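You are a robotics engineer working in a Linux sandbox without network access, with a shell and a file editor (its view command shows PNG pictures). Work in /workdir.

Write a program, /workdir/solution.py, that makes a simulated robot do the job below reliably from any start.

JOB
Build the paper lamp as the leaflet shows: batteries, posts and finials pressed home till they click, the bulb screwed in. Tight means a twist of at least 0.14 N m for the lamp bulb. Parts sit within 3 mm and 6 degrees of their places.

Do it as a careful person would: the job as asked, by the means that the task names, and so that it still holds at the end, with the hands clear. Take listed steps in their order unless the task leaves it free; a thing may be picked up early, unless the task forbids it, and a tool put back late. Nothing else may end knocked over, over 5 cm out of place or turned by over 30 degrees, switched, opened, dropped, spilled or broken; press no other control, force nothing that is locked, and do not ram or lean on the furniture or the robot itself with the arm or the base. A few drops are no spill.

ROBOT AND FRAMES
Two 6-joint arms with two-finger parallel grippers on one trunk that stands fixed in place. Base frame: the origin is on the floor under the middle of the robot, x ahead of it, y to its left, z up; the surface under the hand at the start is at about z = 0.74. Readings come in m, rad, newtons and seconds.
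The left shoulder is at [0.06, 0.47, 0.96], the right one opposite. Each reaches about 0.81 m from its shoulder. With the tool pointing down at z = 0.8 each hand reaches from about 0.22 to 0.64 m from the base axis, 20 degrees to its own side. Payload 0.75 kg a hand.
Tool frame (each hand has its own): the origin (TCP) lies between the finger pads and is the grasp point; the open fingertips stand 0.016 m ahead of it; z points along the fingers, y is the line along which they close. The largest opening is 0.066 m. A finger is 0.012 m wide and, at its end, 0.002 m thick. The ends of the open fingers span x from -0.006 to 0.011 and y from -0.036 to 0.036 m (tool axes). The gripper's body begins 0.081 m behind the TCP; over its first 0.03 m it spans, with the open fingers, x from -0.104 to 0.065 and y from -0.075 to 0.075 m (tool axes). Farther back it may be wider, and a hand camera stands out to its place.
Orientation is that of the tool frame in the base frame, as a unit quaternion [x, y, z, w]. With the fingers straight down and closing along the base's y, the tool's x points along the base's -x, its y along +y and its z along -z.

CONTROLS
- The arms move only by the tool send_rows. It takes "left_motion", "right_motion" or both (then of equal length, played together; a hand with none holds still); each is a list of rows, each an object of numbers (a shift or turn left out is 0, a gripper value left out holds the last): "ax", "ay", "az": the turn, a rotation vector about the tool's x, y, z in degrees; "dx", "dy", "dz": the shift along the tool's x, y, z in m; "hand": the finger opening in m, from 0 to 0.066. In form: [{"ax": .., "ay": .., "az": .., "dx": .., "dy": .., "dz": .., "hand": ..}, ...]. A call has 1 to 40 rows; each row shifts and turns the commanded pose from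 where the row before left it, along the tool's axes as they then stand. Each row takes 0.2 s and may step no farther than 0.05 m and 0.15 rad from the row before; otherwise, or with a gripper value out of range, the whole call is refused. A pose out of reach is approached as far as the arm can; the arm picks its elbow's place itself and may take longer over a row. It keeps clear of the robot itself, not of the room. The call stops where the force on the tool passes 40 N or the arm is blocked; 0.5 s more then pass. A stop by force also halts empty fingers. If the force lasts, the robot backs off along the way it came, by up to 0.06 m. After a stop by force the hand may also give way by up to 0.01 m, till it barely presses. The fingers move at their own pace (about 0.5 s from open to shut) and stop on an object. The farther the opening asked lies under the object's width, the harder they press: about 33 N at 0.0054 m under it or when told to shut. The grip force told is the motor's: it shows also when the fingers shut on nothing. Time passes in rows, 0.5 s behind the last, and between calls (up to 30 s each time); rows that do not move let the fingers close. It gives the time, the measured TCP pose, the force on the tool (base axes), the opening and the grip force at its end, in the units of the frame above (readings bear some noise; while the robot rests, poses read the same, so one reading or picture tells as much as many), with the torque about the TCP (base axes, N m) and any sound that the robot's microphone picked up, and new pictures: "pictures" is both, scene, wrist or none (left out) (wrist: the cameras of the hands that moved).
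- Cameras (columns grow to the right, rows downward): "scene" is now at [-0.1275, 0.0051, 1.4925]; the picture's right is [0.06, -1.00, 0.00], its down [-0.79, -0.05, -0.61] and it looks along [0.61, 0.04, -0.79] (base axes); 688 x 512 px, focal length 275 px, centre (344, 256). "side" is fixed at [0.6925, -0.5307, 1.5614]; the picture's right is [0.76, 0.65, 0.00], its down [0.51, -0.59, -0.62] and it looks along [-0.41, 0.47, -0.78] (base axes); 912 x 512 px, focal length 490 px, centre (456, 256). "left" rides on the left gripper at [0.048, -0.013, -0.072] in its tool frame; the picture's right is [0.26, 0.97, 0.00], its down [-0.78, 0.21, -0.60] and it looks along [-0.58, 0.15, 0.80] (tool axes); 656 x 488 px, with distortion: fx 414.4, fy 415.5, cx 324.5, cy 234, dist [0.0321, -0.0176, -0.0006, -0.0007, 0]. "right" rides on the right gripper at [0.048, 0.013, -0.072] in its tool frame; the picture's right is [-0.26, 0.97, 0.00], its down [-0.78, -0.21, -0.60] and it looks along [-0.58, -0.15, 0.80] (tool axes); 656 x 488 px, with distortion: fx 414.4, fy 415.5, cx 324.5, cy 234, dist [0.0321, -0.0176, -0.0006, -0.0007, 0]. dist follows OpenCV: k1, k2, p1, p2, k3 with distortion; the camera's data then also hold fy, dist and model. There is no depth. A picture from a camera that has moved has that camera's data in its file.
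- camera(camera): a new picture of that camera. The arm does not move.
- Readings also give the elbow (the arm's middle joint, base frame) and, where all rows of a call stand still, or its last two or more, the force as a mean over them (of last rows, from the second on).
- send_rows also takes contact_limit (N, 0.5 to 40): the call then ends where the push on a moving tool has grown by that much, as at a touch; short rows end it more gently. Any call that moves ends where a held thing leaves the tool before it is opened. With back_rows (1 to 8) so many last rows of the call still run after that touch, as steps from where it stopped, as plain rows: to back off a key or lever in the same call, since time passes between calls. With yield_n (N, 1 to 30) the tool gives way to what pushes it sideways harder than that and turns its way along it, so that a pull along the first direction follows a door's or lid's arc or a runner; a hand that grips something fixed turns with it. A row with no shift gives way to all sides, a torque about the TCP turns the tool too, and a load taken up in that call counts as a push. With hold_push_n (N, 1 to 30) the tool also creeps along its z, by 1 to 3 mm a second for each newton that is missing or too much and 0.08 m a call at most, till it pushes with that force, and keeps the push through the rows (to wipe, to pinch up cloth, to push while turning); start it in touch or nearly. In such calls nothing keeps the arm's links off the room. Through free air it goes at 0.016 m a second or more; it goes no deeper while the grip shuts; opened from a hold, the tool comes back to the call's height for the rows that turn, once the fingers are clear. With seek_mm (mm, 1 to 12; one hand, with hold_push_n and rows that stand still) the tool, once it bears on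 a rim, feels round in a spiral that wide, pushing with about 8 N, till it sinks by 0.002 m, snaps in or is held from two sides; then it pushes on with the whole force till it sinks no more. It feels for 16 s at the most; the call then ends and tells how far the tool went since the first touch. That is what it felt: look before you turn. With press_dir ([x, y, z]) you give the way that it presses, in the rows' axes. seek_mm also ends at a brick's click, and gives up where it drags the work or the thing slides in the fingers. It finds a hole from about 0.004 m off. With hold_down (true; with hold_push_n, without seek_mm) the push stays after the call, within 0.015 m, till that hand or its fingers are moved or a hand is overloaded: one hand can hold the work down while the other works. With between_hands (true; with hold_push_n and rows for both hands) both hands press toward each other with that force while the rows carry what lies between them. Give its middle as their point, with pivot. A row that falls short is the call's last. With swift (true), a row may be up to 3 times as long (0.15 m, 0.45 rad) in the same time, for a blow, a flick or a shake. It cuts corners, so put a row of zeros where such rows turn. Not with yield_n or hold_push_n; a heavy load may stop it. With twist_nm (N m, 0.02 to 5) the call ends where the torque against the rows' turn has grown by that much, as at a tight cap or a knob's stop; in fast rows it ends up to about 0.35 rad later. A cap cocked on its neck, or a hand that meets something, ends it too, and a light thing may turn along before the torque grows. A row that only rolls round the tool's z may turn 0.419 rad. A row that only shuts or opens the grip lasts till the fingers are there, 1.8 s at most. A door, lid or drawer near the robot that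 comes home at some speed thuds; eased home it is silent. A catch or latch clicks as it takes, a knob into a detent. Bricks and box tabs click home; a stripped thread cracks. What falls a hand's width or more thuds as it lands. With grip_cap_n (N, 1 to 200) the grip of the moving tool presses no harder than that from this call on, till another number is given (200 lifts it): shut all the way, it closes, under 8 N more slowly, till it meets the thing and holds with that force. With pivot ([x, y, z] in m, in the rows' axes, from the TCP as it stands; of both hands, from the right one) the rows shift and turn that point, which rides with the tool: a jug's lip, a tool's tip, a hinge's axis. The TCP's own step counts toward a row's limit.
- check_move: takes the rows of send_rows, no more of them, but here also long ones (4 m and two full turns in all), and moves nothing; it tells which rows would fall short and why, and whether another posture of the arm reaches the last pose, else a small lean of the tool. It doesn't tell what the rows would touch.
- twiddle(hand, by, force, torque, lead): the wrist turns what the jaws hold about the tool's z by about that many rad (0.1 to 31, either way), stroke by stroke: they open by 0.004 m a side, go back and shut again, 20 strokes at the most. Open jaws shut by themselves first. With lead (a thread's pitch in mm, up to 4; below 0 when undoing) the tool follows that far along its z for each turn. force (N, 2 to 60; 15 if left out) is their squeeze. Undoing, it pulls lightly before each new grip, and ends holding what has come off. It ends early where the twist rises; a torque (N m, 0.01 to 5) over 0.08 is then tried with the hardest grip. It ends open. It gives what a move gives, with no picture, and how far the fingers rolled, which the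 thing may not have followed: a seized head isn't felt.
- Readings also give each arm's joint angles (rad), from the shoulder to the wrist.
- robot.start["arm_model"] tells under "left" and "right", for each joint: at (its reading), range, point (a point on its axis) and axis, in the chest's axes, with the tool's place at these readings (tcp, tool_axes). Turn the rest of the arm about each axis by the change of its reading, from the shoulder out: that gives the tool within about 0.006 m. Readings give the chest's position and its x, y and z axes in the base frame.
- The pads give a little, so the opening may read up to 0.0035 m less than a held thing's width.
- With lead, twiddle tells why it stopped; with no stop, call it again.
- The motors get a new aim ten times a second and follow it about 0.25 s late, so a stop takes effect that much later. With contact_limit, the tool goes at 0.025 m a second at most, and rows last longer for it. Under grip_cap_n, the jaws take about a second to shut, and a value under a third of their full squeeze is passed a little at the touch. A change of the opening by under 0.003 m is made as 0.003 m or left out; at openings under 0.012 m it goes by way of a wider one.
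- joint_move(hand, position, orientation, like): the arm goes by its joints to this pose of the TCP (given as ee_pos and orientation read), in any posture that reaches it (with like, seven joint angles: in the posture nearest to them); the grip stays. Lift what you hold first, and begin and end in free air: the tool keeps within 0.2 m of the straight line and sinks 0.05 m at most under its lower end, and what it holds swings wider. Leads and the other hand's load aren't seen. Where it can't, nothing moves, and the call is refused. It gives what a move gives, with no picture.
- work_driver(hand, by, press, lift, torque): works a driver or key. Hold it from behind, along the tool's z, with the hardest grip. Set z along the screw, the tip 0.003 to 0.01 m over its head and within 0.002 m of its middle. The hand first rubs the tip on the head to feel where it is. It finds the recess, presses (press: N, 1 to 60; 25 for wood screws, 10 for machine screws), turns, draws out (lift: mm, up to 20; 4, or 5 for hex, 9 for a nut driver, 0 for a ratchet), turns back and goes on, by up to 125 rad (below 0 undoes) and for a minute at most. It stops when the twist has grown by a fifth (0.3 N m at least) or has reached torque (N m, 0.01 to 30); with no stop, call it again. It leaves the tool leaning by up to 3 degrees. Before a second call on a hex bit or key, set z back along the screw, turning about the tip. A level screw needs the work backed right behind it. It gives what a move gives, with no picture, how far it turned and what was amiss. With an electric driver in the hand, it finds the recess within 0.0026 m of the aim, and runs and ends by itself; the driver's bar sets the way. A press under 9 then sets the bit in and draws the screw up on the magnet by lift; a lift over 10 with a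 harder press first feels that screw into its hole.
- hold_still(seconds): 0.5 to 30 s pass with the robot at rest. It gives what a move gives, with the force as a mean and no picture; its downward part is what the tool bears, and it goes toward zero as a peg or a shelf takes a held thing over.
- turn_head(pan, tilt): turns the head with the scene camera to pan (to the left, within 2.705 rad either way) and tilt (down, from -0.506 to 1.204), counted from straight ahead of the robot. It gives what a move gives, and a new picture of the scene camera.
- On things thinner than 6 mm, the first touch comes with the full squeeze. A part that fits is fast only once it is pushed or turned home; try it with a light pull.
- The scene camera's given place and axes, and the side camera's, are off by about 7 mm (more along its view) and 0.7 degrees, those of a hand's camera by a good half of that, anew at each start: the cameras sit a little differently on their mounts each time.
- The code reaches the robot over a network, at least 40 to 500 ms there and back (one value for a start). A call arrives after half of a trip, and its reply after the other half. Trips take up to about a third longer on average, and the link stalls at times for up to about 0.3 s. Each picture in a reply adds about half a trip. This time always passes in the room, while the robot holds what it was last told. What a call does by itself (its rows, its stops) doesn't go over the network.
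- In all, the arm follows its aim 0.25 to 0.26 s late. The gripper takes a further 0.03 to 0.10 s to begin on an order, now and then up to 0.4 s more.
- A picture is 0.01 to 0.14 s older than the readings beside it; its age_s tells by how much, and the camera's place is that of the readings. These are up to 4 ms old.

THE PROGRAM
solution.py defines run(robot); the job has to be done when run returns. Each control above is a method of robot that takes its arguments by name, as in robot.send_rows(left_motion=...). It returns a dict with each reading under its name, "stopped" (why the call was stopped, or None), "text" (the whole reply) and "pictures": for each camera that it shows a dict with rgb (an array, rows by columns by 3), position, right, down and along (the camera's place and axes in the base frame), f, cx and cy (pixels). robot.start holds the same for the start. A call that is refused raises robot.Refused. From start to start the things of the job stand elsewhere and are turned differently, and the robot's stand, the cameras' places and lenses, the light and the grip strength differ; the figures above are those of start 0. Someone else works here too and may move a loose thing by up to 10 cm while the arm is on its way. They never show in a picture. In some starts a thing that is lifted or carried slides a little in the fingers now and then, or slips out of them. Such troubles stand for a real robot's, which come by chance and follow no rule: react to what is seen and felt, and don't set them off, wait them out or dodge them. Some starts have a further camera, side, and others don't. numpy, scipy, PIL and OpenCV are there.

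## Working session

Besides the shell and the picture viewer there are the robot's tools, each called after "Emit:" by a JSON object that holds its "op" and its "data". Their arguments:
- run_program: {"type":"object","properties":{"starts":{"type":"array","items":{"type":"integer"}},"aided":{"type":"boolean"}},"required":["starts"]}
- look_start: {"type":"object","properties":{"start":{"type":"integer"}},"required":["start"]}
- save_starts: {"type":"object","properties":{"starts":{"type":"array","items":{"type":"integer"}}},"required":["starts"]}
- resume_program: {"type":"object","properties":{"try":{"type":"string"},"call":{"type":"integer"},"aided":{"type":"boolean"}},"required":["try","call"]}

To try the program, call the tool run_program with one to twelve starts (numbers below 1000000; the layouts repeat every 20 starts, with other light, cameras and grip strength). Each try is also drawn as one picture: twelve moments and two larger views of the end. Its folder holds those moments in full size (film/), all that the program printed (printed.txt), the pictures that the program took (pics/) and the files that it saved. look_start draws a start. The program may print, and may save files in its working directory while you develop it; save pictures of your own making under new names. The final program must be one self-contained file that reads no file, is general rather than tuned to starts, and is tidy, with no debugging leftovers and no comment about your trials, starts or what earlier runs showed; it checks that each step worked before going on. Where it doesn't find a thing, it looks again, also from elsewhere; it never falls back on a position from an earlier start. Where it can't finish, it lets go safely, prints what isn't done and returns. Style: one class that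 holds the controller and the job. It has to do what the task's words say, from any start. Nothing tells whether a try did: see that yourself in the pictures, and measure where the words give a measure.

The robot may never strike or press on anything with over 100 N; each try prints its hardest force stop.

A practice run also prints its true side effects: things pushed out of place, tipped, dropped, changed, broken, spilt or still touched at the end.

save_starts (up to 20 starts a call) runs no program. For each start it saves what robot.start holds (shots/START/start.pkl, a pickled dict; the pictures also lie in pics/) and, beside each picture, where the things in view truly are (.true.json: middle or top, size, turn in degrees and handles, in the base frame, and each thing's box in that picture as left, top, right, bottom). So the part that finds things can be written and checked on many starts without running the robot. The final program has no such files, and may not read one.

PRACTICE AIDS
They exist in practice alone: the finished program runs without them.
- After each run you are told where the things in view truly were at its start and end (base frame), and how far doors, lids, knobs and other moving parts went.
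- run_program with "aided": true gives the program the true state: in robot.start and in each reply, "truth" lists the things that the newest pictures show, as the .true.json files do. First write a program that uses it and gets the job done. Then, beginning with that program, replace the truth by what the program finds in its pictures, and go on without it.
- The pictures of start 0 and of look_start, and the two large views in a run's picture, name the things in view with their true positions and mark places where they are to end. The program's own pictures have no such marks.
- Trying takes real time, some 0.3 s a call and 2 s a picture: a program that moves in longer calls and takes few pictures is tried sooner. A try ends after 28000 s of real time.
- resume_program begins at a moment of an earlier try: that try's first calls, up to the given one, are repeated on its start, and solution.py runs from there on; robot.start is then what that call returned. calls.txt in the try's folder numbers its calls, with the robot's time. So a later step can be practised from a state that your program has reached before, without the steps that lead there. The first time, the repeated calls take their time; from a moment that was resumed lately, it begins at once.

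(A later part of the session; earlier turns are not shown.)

```bash
cd /workdir; sed -n 1,330p src/job.py
```

```text
    def park(self, arm):
        if np.abs(arm.joints - PARKED).max() > 0.1:
            self.travel(arm, PARKED)

    # ------------------------------------------------------------ planning

    @property
    def margin(self):
        """The room that a plan has to leave; less after each setback."""
        return 0.0025 * 0.7 ** self.setbacks

    def best_pose(self, arm, poses, kind, rise, things, margin):
        """Of these poses of the tool, the merit and number of the one where a part is best taken or left.

        After setbacks chance has a say, so that other ways get tried."""
        options, best = [], None
        for number, T in enumerate(poses):
            stops = [self.joints_for(arm, T)]
            if slack(stops[0]) > 20 * margin:
                stops += [self.joints_for(arm, near) for near in (T @ shift(0, 0, -BACK), shift(0, 0, rise) @ T)]
                if min(map(slack, stops)) > 20 * margin and np.ptp(stops, axis=0).max() < 1.4:
                    luck = self.rng.normal(0, 0.1 * self.setbacks)
                    options.append((min(*map(slack, stops), 0.4) / 0.4 + 0.2 * slack(stops[0]) + luck, number, stops))
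        for ease, number, stops in sorted(options, key=lambda option: -option[0]):
            if best is not None and ease + 1 < best[0]:
                break
            fingers = moved(shift(*(0.0045 * poses[number][2, :3])), fingers_skin(kind.opening))
            room = min(self.clearance(arm, q, things, fingers) for q in stops)
            if room > margin and (best is None or ease + min(room / 0.008, 1) > best[0]):
                best = ease + min(room / 0.008, 1), number
        return best

    def picks(self, arm, kind, T, choice, things):
        """The grips out of the choice, each turned its best way, with which the arm can take a part that lies at T."""
        found = []
        for bonus, grip in choice:
            turned = [G for G in kind.ways @ grip if abs(T[2] @ G[:, 1]) < kind.askew and T[2] @ G[:, 2] < 0.2]
            best = self.best_pose(arm, [T @ G for G in turned], kind, kind.lift, things, 0.8 * self.margin)
            if best is not None:
                found.append(Record(merit=best[0], arm=arm, grip=turned[best[1]], bonus=bonus))
        return found

    def holds_on(self, part):
        """The ways in which the free hands can take a part."""
        things = self.surroundings(self.left, [part], other_arm=False)
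        return [hold for arm in self.arms if arm.held is None
                for hold in self.picks(arm, part.model, placed(part), part.model.grips, things)]

    def ending(self, arm, part, grip, seat, margin):
        """How well the arm can seat a part that it holds so, and turned which way."""
        kind, things = part.model, self.surroundings(arm, [part], other_arm=False)
        goals = seat @ kind.ways
        best = self.best_pose(arm, [self.base.T @ goal @ grip for goal in goals], kind, kind.hover + 0.02, things, margin)
        return best and (best[0], goals[best[1]])

    def plans(self, part, holds, seat, margin):
        """Ways to get a part to its seat from these holds, each with the step that follows the taking."""
        direct = [Record(merit=hold.merit + hold.bonus + end[0] - 4 * hold.arm.stuck, part=part, hold=hold,
                         step=partial(self.put_in, hold.arm, end[1]))
                  for hold in holds for end in [self.ending(hold.arm, part, hold.grip, seat, margin)] if end]
        if not holds or any(plan.hold.arm.stuck < 2 for plan in direct):
            return direct
        ends = [Record(merit=bonus + end[0], arm=arm, grip=grip) for arm in self.arms for bonus, grip in part.model.grips
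                for end in [self.ending(arm, part, grip, seat, self.margin)] if end]
        holds, ends = (sorted(options, key=lambda option: -option.merit) for options in (holds, ends))
        return (self.plan_rests if part.model.lays else self.plan_passes)(part, holds, ends, margin) or direct

    def resting_places(self, part):
        """Chance poses in which the part could rest on a free spot of the mat."""
        kind, things = part.model, self.surroundings(self.left, [part, self.fixtures[0]], other_arm=False)
        spots = [(x, y) for x in np.arange(-0.215, 0.07, 0.015) for y in np.arange(-0.37, 0.38, 0.015)
                 if gap(np.array([[x, y, 0.02, 0.0], [x, y, 0.04, 0.0]]), things, 0.15) > kind.radius + 0.01]
        for _ in range(3000 * bool(spots)):
            R, height, _ = kind.rests[self.rng.integers(max(kind.lays, 1))]
            yield pose(rz(self.rng.uniform(0, 2 * np.pi)) @ R, (*self.rng.choice(spots), height)) @ shift(*-np.array(kind.heart))

    def layings(self, hold, kind, T, things):
        """The merit and the part's pose, if it can be laid down at T from this hold."""
        squared = pose(rz(np.arctan2(hold.grip[0, 1], hold.grip[1, 1]))) @ hold.grip if len(kind.ways) > 4 else hold.grip
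        return [(put.merit, T @ put.grip @ inverse(hold.grip)) for put in self.picks(hold.arm, kind, T, [(0, squared)], things)]

    def plan_rests(self, part, holds, ends, margin):
        """Ways to lay the part down on the mat so that it can be taken anew with one of these grips."""
        kind, things, plans = part.model, self.surroundings(self.left, [part], other_arm=False), []
        for trial, T in enumerate(self.resting_places(part)):
            if len(plans) * trial > 1500:
                break
            hold = holds[int(len(holds) * self.rng.random() ** 2)]
            for merit, rest in self.layings(hold, kind, T, things):
                later = [pick.merit + end.merit for end in ends[:10] for pick in self.picks(end.arm, kind, T, [(0, end.grip)], things)]
                if later:
                    plans.append(Record(merit=(hold.merit + merit + max(later)) / 2 - 4, part=part, hold=hold,
                                        step=partial(self.lay_down, hold.arm, rest)))
        return plans

    def plan_passes(self, part, holds, ends, margin):
        """Ways to pass the part to the other hand, which takes it with one of these grips."""
        kind, things, plans = part.model, self.surroundings(self.left, [part], other_arm=False), []
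        pairs = [(hold, end, grip) for hold in holds for end in ends if end.arm is not hold.arm for grip in kind.ways @ end.grip]
        taker = np.vstack([fingers_skin(kind.opening), GRIPPER_SKIN])
        for hold, end, grip in sorted(pairs, key=lambda pair: -pair[0].merit - pair[1].merit):
            if hold.grip[:3, 2] @ grip[:3, 2] > 0.5:
                continue
            if gap(moved(grip, taker), obstacles(hand_boxes(hold.grip, kind.opening))) < 0.008 + margin:
                continue
            places = []
            for T in (pose(rz(turn), place) for place in MEETING_PLACES for turn in ALL_WAYS):
                stops = [(arm, self.joints_for(arm, T @ G @ shift(0, 0, -back)))
                         for arm, G in ((hold.arm, hold.grip), (end.arm, grip)) for back in (0, BACK)]
                places.append((min(slack(q) for _, q in stops), T, stops))
            for ease, T, stops in sorted(places, key=lambda place: -place[0])[:12]:
                room = min(gap(moved(T, shell(kind.boxes, 0.02)), things),
                           *(self.clearance(arm, q, things, fingers_skin(kind.opening)) for arm, q in stops))
                if ease > 48 * self.margin and room > 0.02:
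                    plans.append(Record(merit=hold.merit + end.merit + min(ease, 0.4) - 4, part=part, hold=hold,
                                        step=partial(self.pass_over, hold.arm, T, grip)))
                    break
            if len(plans) > 3:
                break
        return plans

    def panel_ease(self, T):
        """The joints' slack at the panel that is hardest to reach when the base lies at T."""
        return min(max(min(slack(self.joints_for(arm, shift(0, 0, height) @ T @ seat @ way @ grip)) for height in (0, PANEL.hover + 0.02))
                       for arm in self.arms for way in PANEL.ways for _, grip in STEEP_PANEL_GRIPS) for seat in PANEL.seats[:1])

    # ------------------------------------------------------------ finding

    def view(self, arm, spot, distance, heading, pitch):
        """Brings the arm's camera to look at a spot, as near to this direction as it gets."""
        wish = rz(heading) @ ry(pitch) @ [1, 0, 0]
        self.travel(arm, self.vantage(arm, [spot], distance, lambda along: 4 * along @ wish), OPEN)

    def visit(self, spot, pitch):
        """Brings a free hand near enough to look at a spot from a chance side, and tells which hand."""
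        arm = self.left if spot[1] + self.rng.normal(0, 0.06) > 0 else self.right
        arm = arm if arm.held is None else self.other(arm)
        self.attempt(self.view, arm, spot, 0.25, self.rng.uniform(0, 2 * np.pi), pitch)
        return arm

    def survey(self):
        """Finds the kit and the loose parts, and learns the arms' errors on the way."""
        self.locate_kit()
        for arm in self.arms:
            self.attempt(self.park, arm)
        for arm in self.arms:
            for number, (x, y, distance, heading, pitch) in enumerate(SURVEY):
                self.attempt(self.view, arm, (x, -arm.side * y, 0.035), distance, arm.side * heading, pitch)
                if number == 0:
                    self.measure_mount(arm)
                self.scan(arm)
            self.attempt(self.park, arm)
        for kind in self.wanted():
            self.search_for(kind)

    def search_for(self, kind, near=()):
        """Looks for a missing part, first at these places, then all over the mat from changing sides."""
        spots = [place[:2] for place in near] * 3 + [(x, y) for y in (0, -0.2, -0.38, 0.2, 0.36) for x in (-0.16, 0.02)] * 2
        for x, y in spots:
            if not among(kind, self.wanted()):
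                break
            self.scan(self.visit((x, y, 0.02), 1.25))

    def find_again(self, part, seat):
        """Seeks a part that has gone astray: where it last rested or in its seat if it was over these, else anywhere."""
        kind, last = part.model, apply(placed(part), part.model.heart)
        part.astray, part.parent = False, None
        goal = self.base.T @ self.nearest_way(part, seat)
        for T, sunk in ((shift(0, 0, 0.003) @ goal, 0.004), (part.origin, 0.001)):
            heart = apply(T, kind.heart)
            for _ in range(3 * (np.hypot(*(heart - last)[:2]) < 0.02)):
                part.T = T
                arm = self.visit(heart + [0, 0, 0.8 * kind.heart[2]], 0.8)
                self.doubt(part, variances(0.001, 0.001, sunk, 0.02, 0.02, 0.02))
                if self.borne_out(self.look(arm, focus=[part]), part, 0.55):
                    part.origin = part.T
                    return
        self.parts = [other for other in self.parts if other is not part]
        self.search_for(kind, [last])

    def see_held(self, arm, slide=0.0003, turn=0.005, alone=False):
        """Finds anew how the part lies in the jaws, allowing for a slight slide and turn, and for a sudden large one."""
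        part = arm.held
        if self.has_dropped(arm):
            raise RuntimeError(f'the {part.model.name} slipped out of the jaws')
        self.loosen(part, self.pad_doubt(part, slide, turn))
        views = [self.snap(one) for one in ([arm] if alone else self.arms)]
        share, amount = support(self.register(views, [part]), [part])
        for slide, turn in ((0.004, 0.08), (0.008, 0.25)):
            if share > (0.75 if slide < 0.005 else 0.45):
                break
            rival, doubt = node(part.T.copy(), arm.tool, part.model), self.pad_doubt(part, slide, turn)
            scenes = [(view, self.scene(view, [], part)[1] + [rival], [rival]) for view in views]
            search([edges(*scene) for scene in scenes], [rival], doubt, self.rng)
            better, more = support(fit(scenes, [rival], [part.T], doubt))
            self.note('rival', share, amount, better, more, (offset(part.T, rival.T) * 1e3).round(1))
            if better > max(share + 0.1, 0.45) and more > 0.6 * amount:
                self.note('JUMP')
                part.T = rival.T
                self.doubt(part, self.pad_doubt(part, 0.001, 0.02, 0.0004, part.model.twist))
                self.register(views, [part])
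                break

    def watch(self, arm, goal):
        """Brings the other hand's camera to see the held part enter its seat, from beside this hand."""
        kind, other, across = arm.held.model, self.other(arm), arm.tool.T[:3, 1]
        arm.course = [self.over(arm, goal, height) for height in np.arange(0, kind.hover, 0.04)]
        marks = apply(self.base.T @ goal, [(x, 0, kind.entry + z) for x in (-kind.span, kind.span) for z in (0.002, 0.015)])
        self.relax(arm)
        try:
            self.travel(other, self.vantage(other, marks, 0.15 + kind.span,
                                            lambda along: 1.5 * abs(along @ across) - 2 * abs(along[2] + 0.45), [arm.held]), OPEN)
        except RuntimeError:
            self.note('no observer')
            self.park(other)
        self.see_held(arm, 0.002, 0.04)

    def nearest_way(self, part, seat):
        R = (inverse(self.base.T) @ placed(part))[:3, :3]
        return max(seat @ part.model.ways, key=lambda goal: (goal[:3, :3] * R).sum())

    def misfit(self, part, seat):
        """How far the part is beside and above its seat and how much it is askew; and whether it is on its way in."""
        D = inverse(self.base.T @ self.nearest_way(part, seat)) @ placed(part)
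        beside, above = np.hypot(*D[:2, 3]), D[2, 3]
        askew = np.arccos(min(D[2, 2], 1)) if len(part.model.ways) > 4 else np.linalg.norm(logm(D[:3, :3]))
        if beside < 0.02:
            self.note('misfit', part.model.name, (D[:3, 3] * 1e3).round(1), (logm(D[:3, :3]) * 1e3).round(0))
        return Record(beside=beside, above=above, askew=askew, inside=above < part.model.entry - 0.003 and beside < 0.005 and askew < 0.2)

    # ------------------------------------------------------------ handling

    @staticmethod
    def has_dropped(arm):
        return arm.held is not None and arm.width < max(0.4 * arm.held.model.width, arm.held.model.width - 0.006)

    def shut(self, arm, kind):
        """Shuts the jaws, and tells whether a part of this kind is between them."""
        arm.grips = kind
        self.send(arm, [{'hand': 0.0}], grip_cap_n=kind.squeeze)
        self.note('closed', arm.width)
        return max(0.4 * kind.width, kind.width - 0.004) < arm.width < kind.width + 0.003

    def grasp(self, arm, part, grip):
        """Comes up to the part, sees that it is there, and shuts the jaws on it."""
        kind, giver = part.model, [one for one in self.arms if one.held is part]
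        self.travel(arm, self.joints_for(arm, placed(part) @ grip @ shift(0, 0, -BACK)), kind.opening)
        for back in (BACK, 0.015):
            if back < BACK:
                self.glide(arm, placed(part) @ grip @ shift(0, 0, -back), rest=1)
            if giver:
                self.see_held(giver[0], 0.001, 0.02)
                continue
            if part.loose:
                self.loosen(part, self.resting_doubt(kind, part.T, 0.002, 0.04))
            result = self.look(arm, focus=[part])
            if not self.borne_out(result, part, 0.4 if part.loose else 0.27):
                part.astray = kind is not BASE
                raise RuntimeError(f'the {kind.name} is not where it was')
            if part.loose and back == BACK and among(kind, (FINIAL, POST)) and self.reconsider(result.sights[0].view, part):
                raise RuntimeError(f'the {kind.name} lies another way round than it seemed')
        self.settle(arm, placed(part) @ grip)
        self.note('at part', arm.name, (apply(arm.tool.T, PAD) - apply(placed(part) @ grip, PAD)) * 1e3)
        if not self.shut(arm, kind):
            part.astray = kind is not BASE and not giver
            raise RuntimeError(f'the jaws missed the {kind.name}')

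    def attach(self, arm, part, grip):
        """Enters a part as held. The jaws have centred it and squared it to the pads."""
        pad = shift(*PAD)
        error = offset(arm.tool.T @ pad, placed(part) @ grip @ pad) * [1, 0, 1, 0, 1, 0]
        part.T, part.parent, arm.held = pad @ nudge(error) @ inverse(grip @ pad), arm.tool, part
        self.doubt(part, self.pad_doubt(part, 0.001, 0.02, 0.0004, part.model.twist))

    def let_go(self, arm):
        """Opens the jaws and draws the hand back along its fingers."""
        self.relax(arm)
        self.send(arm, [{'hand': min(max(arm.grips.opening, arm.width + 0.008), OPEN)}, {}])
        part, arm.held, arm.grips, arm.course, arm.stuck = arm.held, None, None, [], 0
        if part is not None:
            part.T, part.parent, part.clicked = placed(part), None, self.clicked
            self.doubt(part, variances([0.0015] * 3, [0.02] * 3))
        self.attempt(self.glide, arm, arm.tool.T @ shift(0, 0, -BACK))

    def take(self, arm, part, grip):
        self.park(self.other(arm))
        self.grasp(arm, part, grip)
        part.origin, self.clicked = placed(part), False
        self.attach(arm, part, grip)

    def lift(self, arm):
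        """Lifts the held part clear of what is round it. If it sticks, it is let go."""
        part, start = arm.held, arm.tool.T.copy()
        things, skin = self.surroundings(arm), moved(placed(part), shell(part.model.boxes, 0.012))
        height = next((height for height in np.arange(part.model.lift, 0.2, 0.01) if gap(moved(shift(0, 0, height), skin), things) > 0.003
                       or height > part.model.hover + 0.01), part.model.lift)
        for goal in np.linspace(0, height, int(height / 0.02) + 2)[1:]:
            reply = self.glide(arm, shift(0, 0, goal) @ start, step=0.004, free=False)
            self.note('lift', goal, (arm.tool.T - start)[:3, 3] * 1e3, reply[arm.name + '_force'])
            if not self.has_dropped(arm) and (reply['stopped'] or arm.tool.T[2, 3] < start[2, 3] + goal - 0.009):
                self.glide(arm, start, step=0.004, free=False)
                self.let_go(arm)
                part.astray = True
                raise RuntimeError(f'the {part.model.name} sticks')
            if self.has_dropped(arm):
                break
        self.see_held(arm, 0.001, 0.03, alone=True)

    def lay_down(self, arm, rest):
        part = arm.held
        self.travel(arm, self.joints_for(arm, shift(0, 0, part.model.lift) @ rest @ inverse(part.T)))
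        self.see_held(arm, 0.001, 0.03, alone=True)
        self.glide(arm, shift(0, 0, 0.008) @ rest @ inverse(part.T), free=False)
        self.glide(arm, shift(0, 0, -0.002) @ rest @ inverse(part.T), step=0.003, rest=1, free=False)
        self.let_go(arm)
        part.T, part.origin, part.loose = rest, rest, True
        self.doubt(part, self.resting_doubt(part.model, rest, 0.003, 0.08))
        part.astray = not self.borne_out(self.look(arm, focus=[part]), part, 0.4)

    def pass_over(self, giver, place, grip):
        part, taker = giver.held, self.other(giver)
        self.travel(giver, self.joints_for(giver, place @ inverse(part.T)))
        self.relax(giver)
        self.see_held(giver, 0.001, 0.03, alone=True)
        giver.course = [giver.tool.T]
        self.grasp(taker, part, grip)
        self.attach(taker, part, grip)
        giver.held = None
        self.let_go(giver)
```

```bash
cd /workdir; sed -n 331,640p src/job.py
```

```text
        self.see_held(taker, 0.0005, 0.02)
        taker.course = [taker.tool.T]
        self.park(giver)

    def over(self, arm, goal, height):
        """The pose of the tool that holds its part this high over the goal; a round part keeps its turn."""
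        D = shift(0, 0, height) @ self.base.T @ goal
        if len(arm.held.model.ways) > 4:
            D[:3, :3] = upright(placed(arm.held))[:3, :3]
        return D @ inverse(arm.held.T)

    def press(self, arm, force):
        """Presses the held part straight down for a moment, and sees where that has left it."""
        self.play(arm, [arm.joints] * 4, rest=2, force=np.linspace(0.25, 1, 4) * force, free=False)
        self.note('pressed', force, self.reply[arm.name + '_force'], self.reply[arm.name + '_wrist_torque'], self.clicked)
        self.relax(arm)
        self.loosen(self.base, variances(0.0005, 0.0005, 0, 0, 0, 0.004))
        self.see_held(arm, 0.0007, 0.02)

    def thread(self, arm, goal, height, stray):
        """Lowers the held part through the opening that it meets at this height, and tells whether it went in."""
        part, aside = arm.held, shift(*self.rng.normal(0, stray, 2), 0)
        self.glide(arm, self.over(arm, goal, height + 0.007), step=0.005, rest=1)
        self.see_held(arm)
        self.misfit(part, goal)
        self.glide(arm, *(aside @ self.over(arm, goal, height + way) for way in (0.0055, -0.007)), step=0.002, rest=1, free=False)
        self.see_held(arm, 0.0007, 0.03)
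        for force, least in ((5, -0.002), (9, 0.001)):
            if least < height - self.misfit(part, goal).above < 0.005 and not self.clicked:
                self.press(arm, force)
        fit = self.misfit(part, goal)
        if self.clicked or (fit.above < height - 0.0045 and fit.beside < 0.004 and fit.askew < 0.15):
            return True
        self.note('RETRY')
        self.glide(arm, shift(0, 0, height + 0.005 - min(fit.above, height)) @ arm.tool.T, step=0.004, free=False)
        self.see_held(arm, 0.0007, 0.03)
        return False

    def put_in(self, arm, goal):
        """Brings the held part over its seat, threads it in and sends it home."""
        kind = arm.held.model
        self.travel(arm, self.joints_for(arm, shift(0, 0, kind.hover + 0.022) @ self.base.T @ goal @ inverse(arm.held.T)))
        self.clicked = False
        self.watch(arm, goal)
        for height in sorted({kind.hover, kind.entry}, reverse=True):
            if not any(self.thread(arm, goal, height, 0.0004 * attempt) for attempt in range(5)):
                raise RuntimeError(f'the {kind.name} does not go in')
        if kind is BULB:
            return self.let_go(arm)
        self.send_home(arm, goal)

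    def send_home(self, arm, goal):
        """Lowers a part that has entered its seat to the bottom, presses it home, lets go and checks."""
        part, kind = arm.held, arm.held.model
        above = self.misfit(part, goal).above
        while above > (0.005 if kind.push else 0.002) and not self.clicked:
            step = min(above, 0.032)
            self.glide(arm, self.over(arm, goal, above - step), step=0.004, rest=1, free=False)
            self.see_held(arm, 0.0007, 0.02)
            before, above = above, self.misfit(part, goal).above
            if before - above < 0.5 * step:
                break
        for force in np.array([1, 1.35, 1.7, 2.1]) * kind.push if kind.push else (4, 8):
            fit = self.misfit(part, goal)
            if not fit.inside or (self.clicked if kind.push else fit.above < 0.0012):
                break
            self.press(arm, force)
        if not self.clicked and self.misfit(part, goal).above > kind.entry - 0.003:
            raise RuntimeError(f'the {kind.name} does not go down')
        self.let_go(arm)
        part.loose, part.origin, part.pushes = False, part.T, part.pushes + 1
        part.astray = not self.borne_out(self.look(*self.arms, focus=[part]), part, 0.25)

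    def is_home(self, part, seat):
        fit = self.misfit(part, seat)
        if part.model is BULB or not fit.inside:
            return False
        if part.model.push:
            return part.clicked or (part.pushes > 1 and fit.above < 0.0012)
        return fit.above < 0.0025 + 0.0005 * part.pushes and fit.beside < 0.003 and fit.askew < 0.08

    def fix(self, part, seat):
        """Enters a part as built in."""
        part.T, part.parent, part.done = self.nearest_way(part, seat), self.base, True
        self.doubt(part, variances([0.0003] * 3, [0.004] * 3))
        self.note('DONE', part.model.name)

    def swing(self, arm, T, bulb, width, margin):
        """Joint readings that swing the tool from T clockwise round the socket, as far as the arm gets."""
        things, path = self.surroundings(arm, [bulb], other_arm=False), []
        for turn in np.arange(18) * -0.14:
            q = self.joints_for(arm, self.base.T @ pose(rz(turn)) @ inverse(self.base.T) @ T)
            if slack(q) < margin or self.clearance(arm, q, things, fingers_skin(width)) < 0.006:
                break
            if path and np.abs(q - path[-1]).max() > 0.45:
                break
            path.append(q)
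        return path

    def stroke(self, arm, bulb):
        """Turns the bulb once, bearing down so that the base stays. Tells the twist at the end, friction and all."""
        path = self.swing(arm, arm.tool.T, bulb, BULB.width, 0.08)
        if len(path) < 4:
            raise RuntimeError('there is no room to turn the bulb')
        reply = self.play(arm, [arm.joints] * 2 + path, rest=3, force=5, free=False)
        torque = np.array(reply[arm.name + '_wrist_torque'])
        twist = torque @ (UP - forward(arm.side, arm.joints)[:3, 2]) / 2
        self.note('stroke', len(path), twist, reply[arm.name + '_force'], torque, arm.width)
        return None if reply['stopped'] else twist

    def screw_in(self, bulb, seat):
        """Turns the bulb stroke by stroke till the pads slip on it against a twist well beyond what is asked."""
        bulb.T, bulb.parent, bulb.loose = shift(0, 0, self.misfit(bulb, seat).above) @ seat, self.base, False
        starts = [(len(self.swing(arm, placed(bulb) @ grip, bulb, BULB.opening, 0.15)) - 6 * np.hypot(*grip[:2, 2]), arm, grip)
                  for arm in self.arms for _, first in BULB_TURNING_GRIPS for grip in BULB.ways @ first]
        _, arm, grip = max(starts, key=lambda start: start[0] + self.rng.normal(0, self.setbacks))
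        self.park(self.other(arm))
        self.doubt(bulb, variances(0.0005, 0.0005, 0.0015, 0.02, 0.02, 0.001))
        self.grasp(arm, bulb, grip)
        twists, tight = [], 0
        for _ in range(30):
            twist = self.stroke(arm, bulb)
            self.relax(arm)
            self.send(arm, [{'hand': BULB.opening}])
            if twist is not None:
                twists.append(twist)
                usual = np.median(twists[:max(len(twists) - 1 - tight, 1)]) if len(twists) > 3 else 0.15
                tight = tight + 1 if twist > min(usual, 0.25) + 0.17 else 0
            start = self.base.T @ shift(*bulb.T[:3, 3]) @ grip
            if twist is not None:
                self.play(arm, self.swing(arm, start, bulb, BULB.opening, 0.05)[::-2] or [arm.joints], rest=1)
            self.loosen(self.base, variances(0.0015, 0.0015, 0, 0, 0, 0.03))
            self.loosen(bulb, variances(0, 0, 0.001, 0.003, 0.003, 0))
            if not self.borne_out(self.look(arm, focus=[self.base, bulb]), bulb, 0.25):
                bulb.astray = True
                raise RuntimeError('the bulb is not in its socket')
            if tight >= 2 and self.misfit(bulb, seat).above < 0.003 + 0.0005 * (tight - 2):
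                self.let_go(arm)
                return self.fix(bulb, seat)
            self.misfit(bulb, seat)
            self.settle(arm, self.base.T @ shift(*bulb.T[:3, 3]) @ grip)
            if not self.shut(arm, BULB):
                raise RuntimeError('the jaws missed the bulb')
        raise RuntimeError('the bulb does not get tight')

    def make_room(self):
        """Slides and turns the base a little by its socket, if the far panel would be out of reach otherwise."""
        ease = self.panel_ease(self.base.T)
        self.note('ease', ease)
        if ease > 0.22:
            return
        built = [part for part in self.parts if rides_on(part, self.base)]
        things, skin = self.surroundings(self.left, built + self.fixtures[:1], other_arm=False), shell(BASE.boxes, 0.012)
        goals = []
        for x, y, turn in product((0, -0.013, -0.026, -0.038), (-0.012, 0, 0.012), np.arange(-4, 6) * 0.088):
            T = pose(rz(turn), (x, y, 0))
            room = min(gap(moved(self.base.T @ nudge(offset(self.base.T, T) * t), skin), things) for t in (0.35, 0.7, 1))
            if room > 0.005:
                goals.append((min(self.panel_ease(T), 0.32) - np.hypot(x, y) - 0.1 * abs(turn) + 3 * min(room, 0.015) - 0.045, T))
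        merit, goal = max(goals, key=lambda option: option[0], default=(ease, None))
        if merit < ease + 0.02:
            return
        hold = max(self.holds_on(self.base), default=None,
                   key=lambda hold: hold.merit + 5 * min(slack(self.joints_for(hold.arm, goal @ hold.grip)), 0.3))
        if hold is None:
            return
        self.note('ROOM', goal[:3, 3], logm(goal[:3, :3]), merit, hold.arm.name)
        self.park(self.other(hold.arm))
        self.grasp(hold.arm, self.base, hold.grip)
        start = hold.arm.tool.T.copy()
        self.glide(hold.arm, goal @ inverse(self.base.T) @ start, step=0.003, rest=1, free=False)
        T = upright(hold.arm.tool.T @ inverse(start) @ self.base.T)
        self.base.T = pose(T[:3, :3], (*(hold.arm.tool.T @ inverse(hold.grip))[:2, 3], self.base.T[2, 3]))
        self.loosen(self.base, variances(0.002, 0.002, 0, 0, 0, 0.08))
        self.let_go(hold.arm)
        for _ in range(2):
            self.look(hold.arm, focus=[self.base])
            self.loosen(self.base, variances(0.001, 0.001, 0, 0, 0, 0.01))
        self.note('base', self.base.T[:3, 3], logm(self.base.T[:3, :3]))

    # ------------------------------------------------------------ the job

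    def attempt(self, step, *arguments):
        """Does a step, and tells whether it went through."""
        try:
            step(*arguments)
            return True
        except (RuntimeError, np.linalg.LinAlgError, self.robot.Refused) as trouble:
            print(f'Setback: {trouble}.')
            self.note('SETBACK', trouble)
            return False

    def free_hands(self, seat=None):
        """Opens jaws that have nothing to carry."""
        for arm in self.arms:
            arm.course = []
            if self.has_dropped(arm):
                arm.held.astray = True
            if arm.grips is not None:
                if arm.held is None or arm.held.astray or (seat is not None and self.misfit(arm.held, seat).inside):
                    self.let_go(arm)

    def advance(self, kind, seat):
        """Does the next step toward getting a part of this kind into the seat, from wherever things are."""
        self.free_hands(seat)
        for part in [part for part in self.parts if part.astray]:
            self.find_again(part, seat)
        spare = [part for part in self.parts if part.model is kind and not part.done]
        for arm in self.arms:
            if arm.held is not None:
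                if kind is BULB and self.setbacks < 3:
                    self.make_room()
                return self.carry_on(arm, seat)
        for part in spare:
            if self.is_home(part, seat):
                return self.fix(part, seat)
            if self.misfit(part, seat).inside:
                return self.screw_in(part, seat) if kind is BULB else self.push_again(part, seat)
        plans = [plan for part in spare for plan in self.plans(part, self.holds_on(part), seat, self.margin)]
        if not plans:
            self.search_for(kind)
            raise RuntimeError(f'no {kind.name} is within reach')
        plan = max(plans, key=lambda plan: plan.merit)
        self.note('TAKE', kind.name, plan.part.T[:3, 3], plan.hold.arm.name, 'z', plan.hold.grip[:3, 2], 'at', apply(plan.hold.grip, PAD), plan.step.func.__name__, plan.merit)
        self.take(plan.hold.arm, plan.part, plan.hold.grip)
        self.lift(plan.hold.arm)

    def carry_on(self, arm, seat):
        """Does the best next step with the part in the hand."""
        plans = self.plans(arm.held, [Record(merit=0, bonus=0, arm=arm, grip=inverse(arm.held.T))], seat, 0.0)
        arm.stuck += 1
        if not plans:
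            raise RuntimeError(f'no way leads on with the {arm.held.model.name}')
        plan = max(plans, key=lambda plan: plan.merit)
        self.note('STEP', plan.step.func.__name__, arm.name, plan.merit)
        plan.step()

    def push_again(self, part, seat):
        """Grips a part that is in its seat but not home and pushes it on; if that is no use, takes it out."""
        hold = max(self.holds_on(part), key=lambda hold: hold.merit + hold.bonus, default=None)
        if hold is None:
            raise RuntimeError(f'the {part.model.name} is not home and cannot be gripped')
        self.note('AGAIN', part.model.name, part.pushes)
        goal, part.loose = self.nearest_way(part, seat), False
        self.take(hold.arm, part, hold.grip)
        if part.pushes > 2:
            part.pushes = 0
            return self.lift(hold.arm)
        self.watch(hold.arm, goal)
        self.send_home(hold.arm, goal)

    def built(self, kind):
        return sum(part.model is kind and part.done for part in self.parts)

    def install(self, kind, number):
        self.setbacks = 0
        for _ in range(30):
            self.setbacks += not self.attempt(self.advance, kind, kind.seats[number])
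            if self.built(kind) > number:
                return
            if self.setbacks > 9:
                break
        raise RuntimeError(f'{kind.name} {number + 1} could not be put in')

    def put_away(self, arm):
        """Lays the held part back where it came from, or else on a free spot of the mat."""
        part, hold = arm.held, Record(arm=arm, grip=inverse(arm.held.T))
        things = self.surroundings(arm, other_arm=False)
        for T in [part.origin, *self.resting_places(part)]:
            for _, rest in self.layings(hold, part.model, T, things):
                if self.attempt(self.lay_down, arm, rest) or arm.held is None or self.has_dropped(arm):
                    return

    def assemble(self):
        self.survey()
        self.attempt(self.make_room)
        for kind in STEPS:
            for number in range(len(kind.seats)):
                self.install(kind, number)

    def build(self):
        """Does the job, and leaves the hands empty and clear."""
        finished = self.attempt(self.assemble)
        self.attempt(self.free_hands)
        for arm in self.arms:
            if arm.held is not None:
                self.attempt(self.put_away, arm)
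        self.attempt(self.free_hands)
        for arm in self.arms:
            if self.base is not None:
                self.attempt(self.park, arm)
        missing = [f'{len(kind.seats) - self.built(kind)} x {kind.name}' for kind in STEPS if self.built(kind) < len(kind.seats)]
        print('The lamp is built.' if finished else f'Not put in: {", ".join(missing)}.')
```

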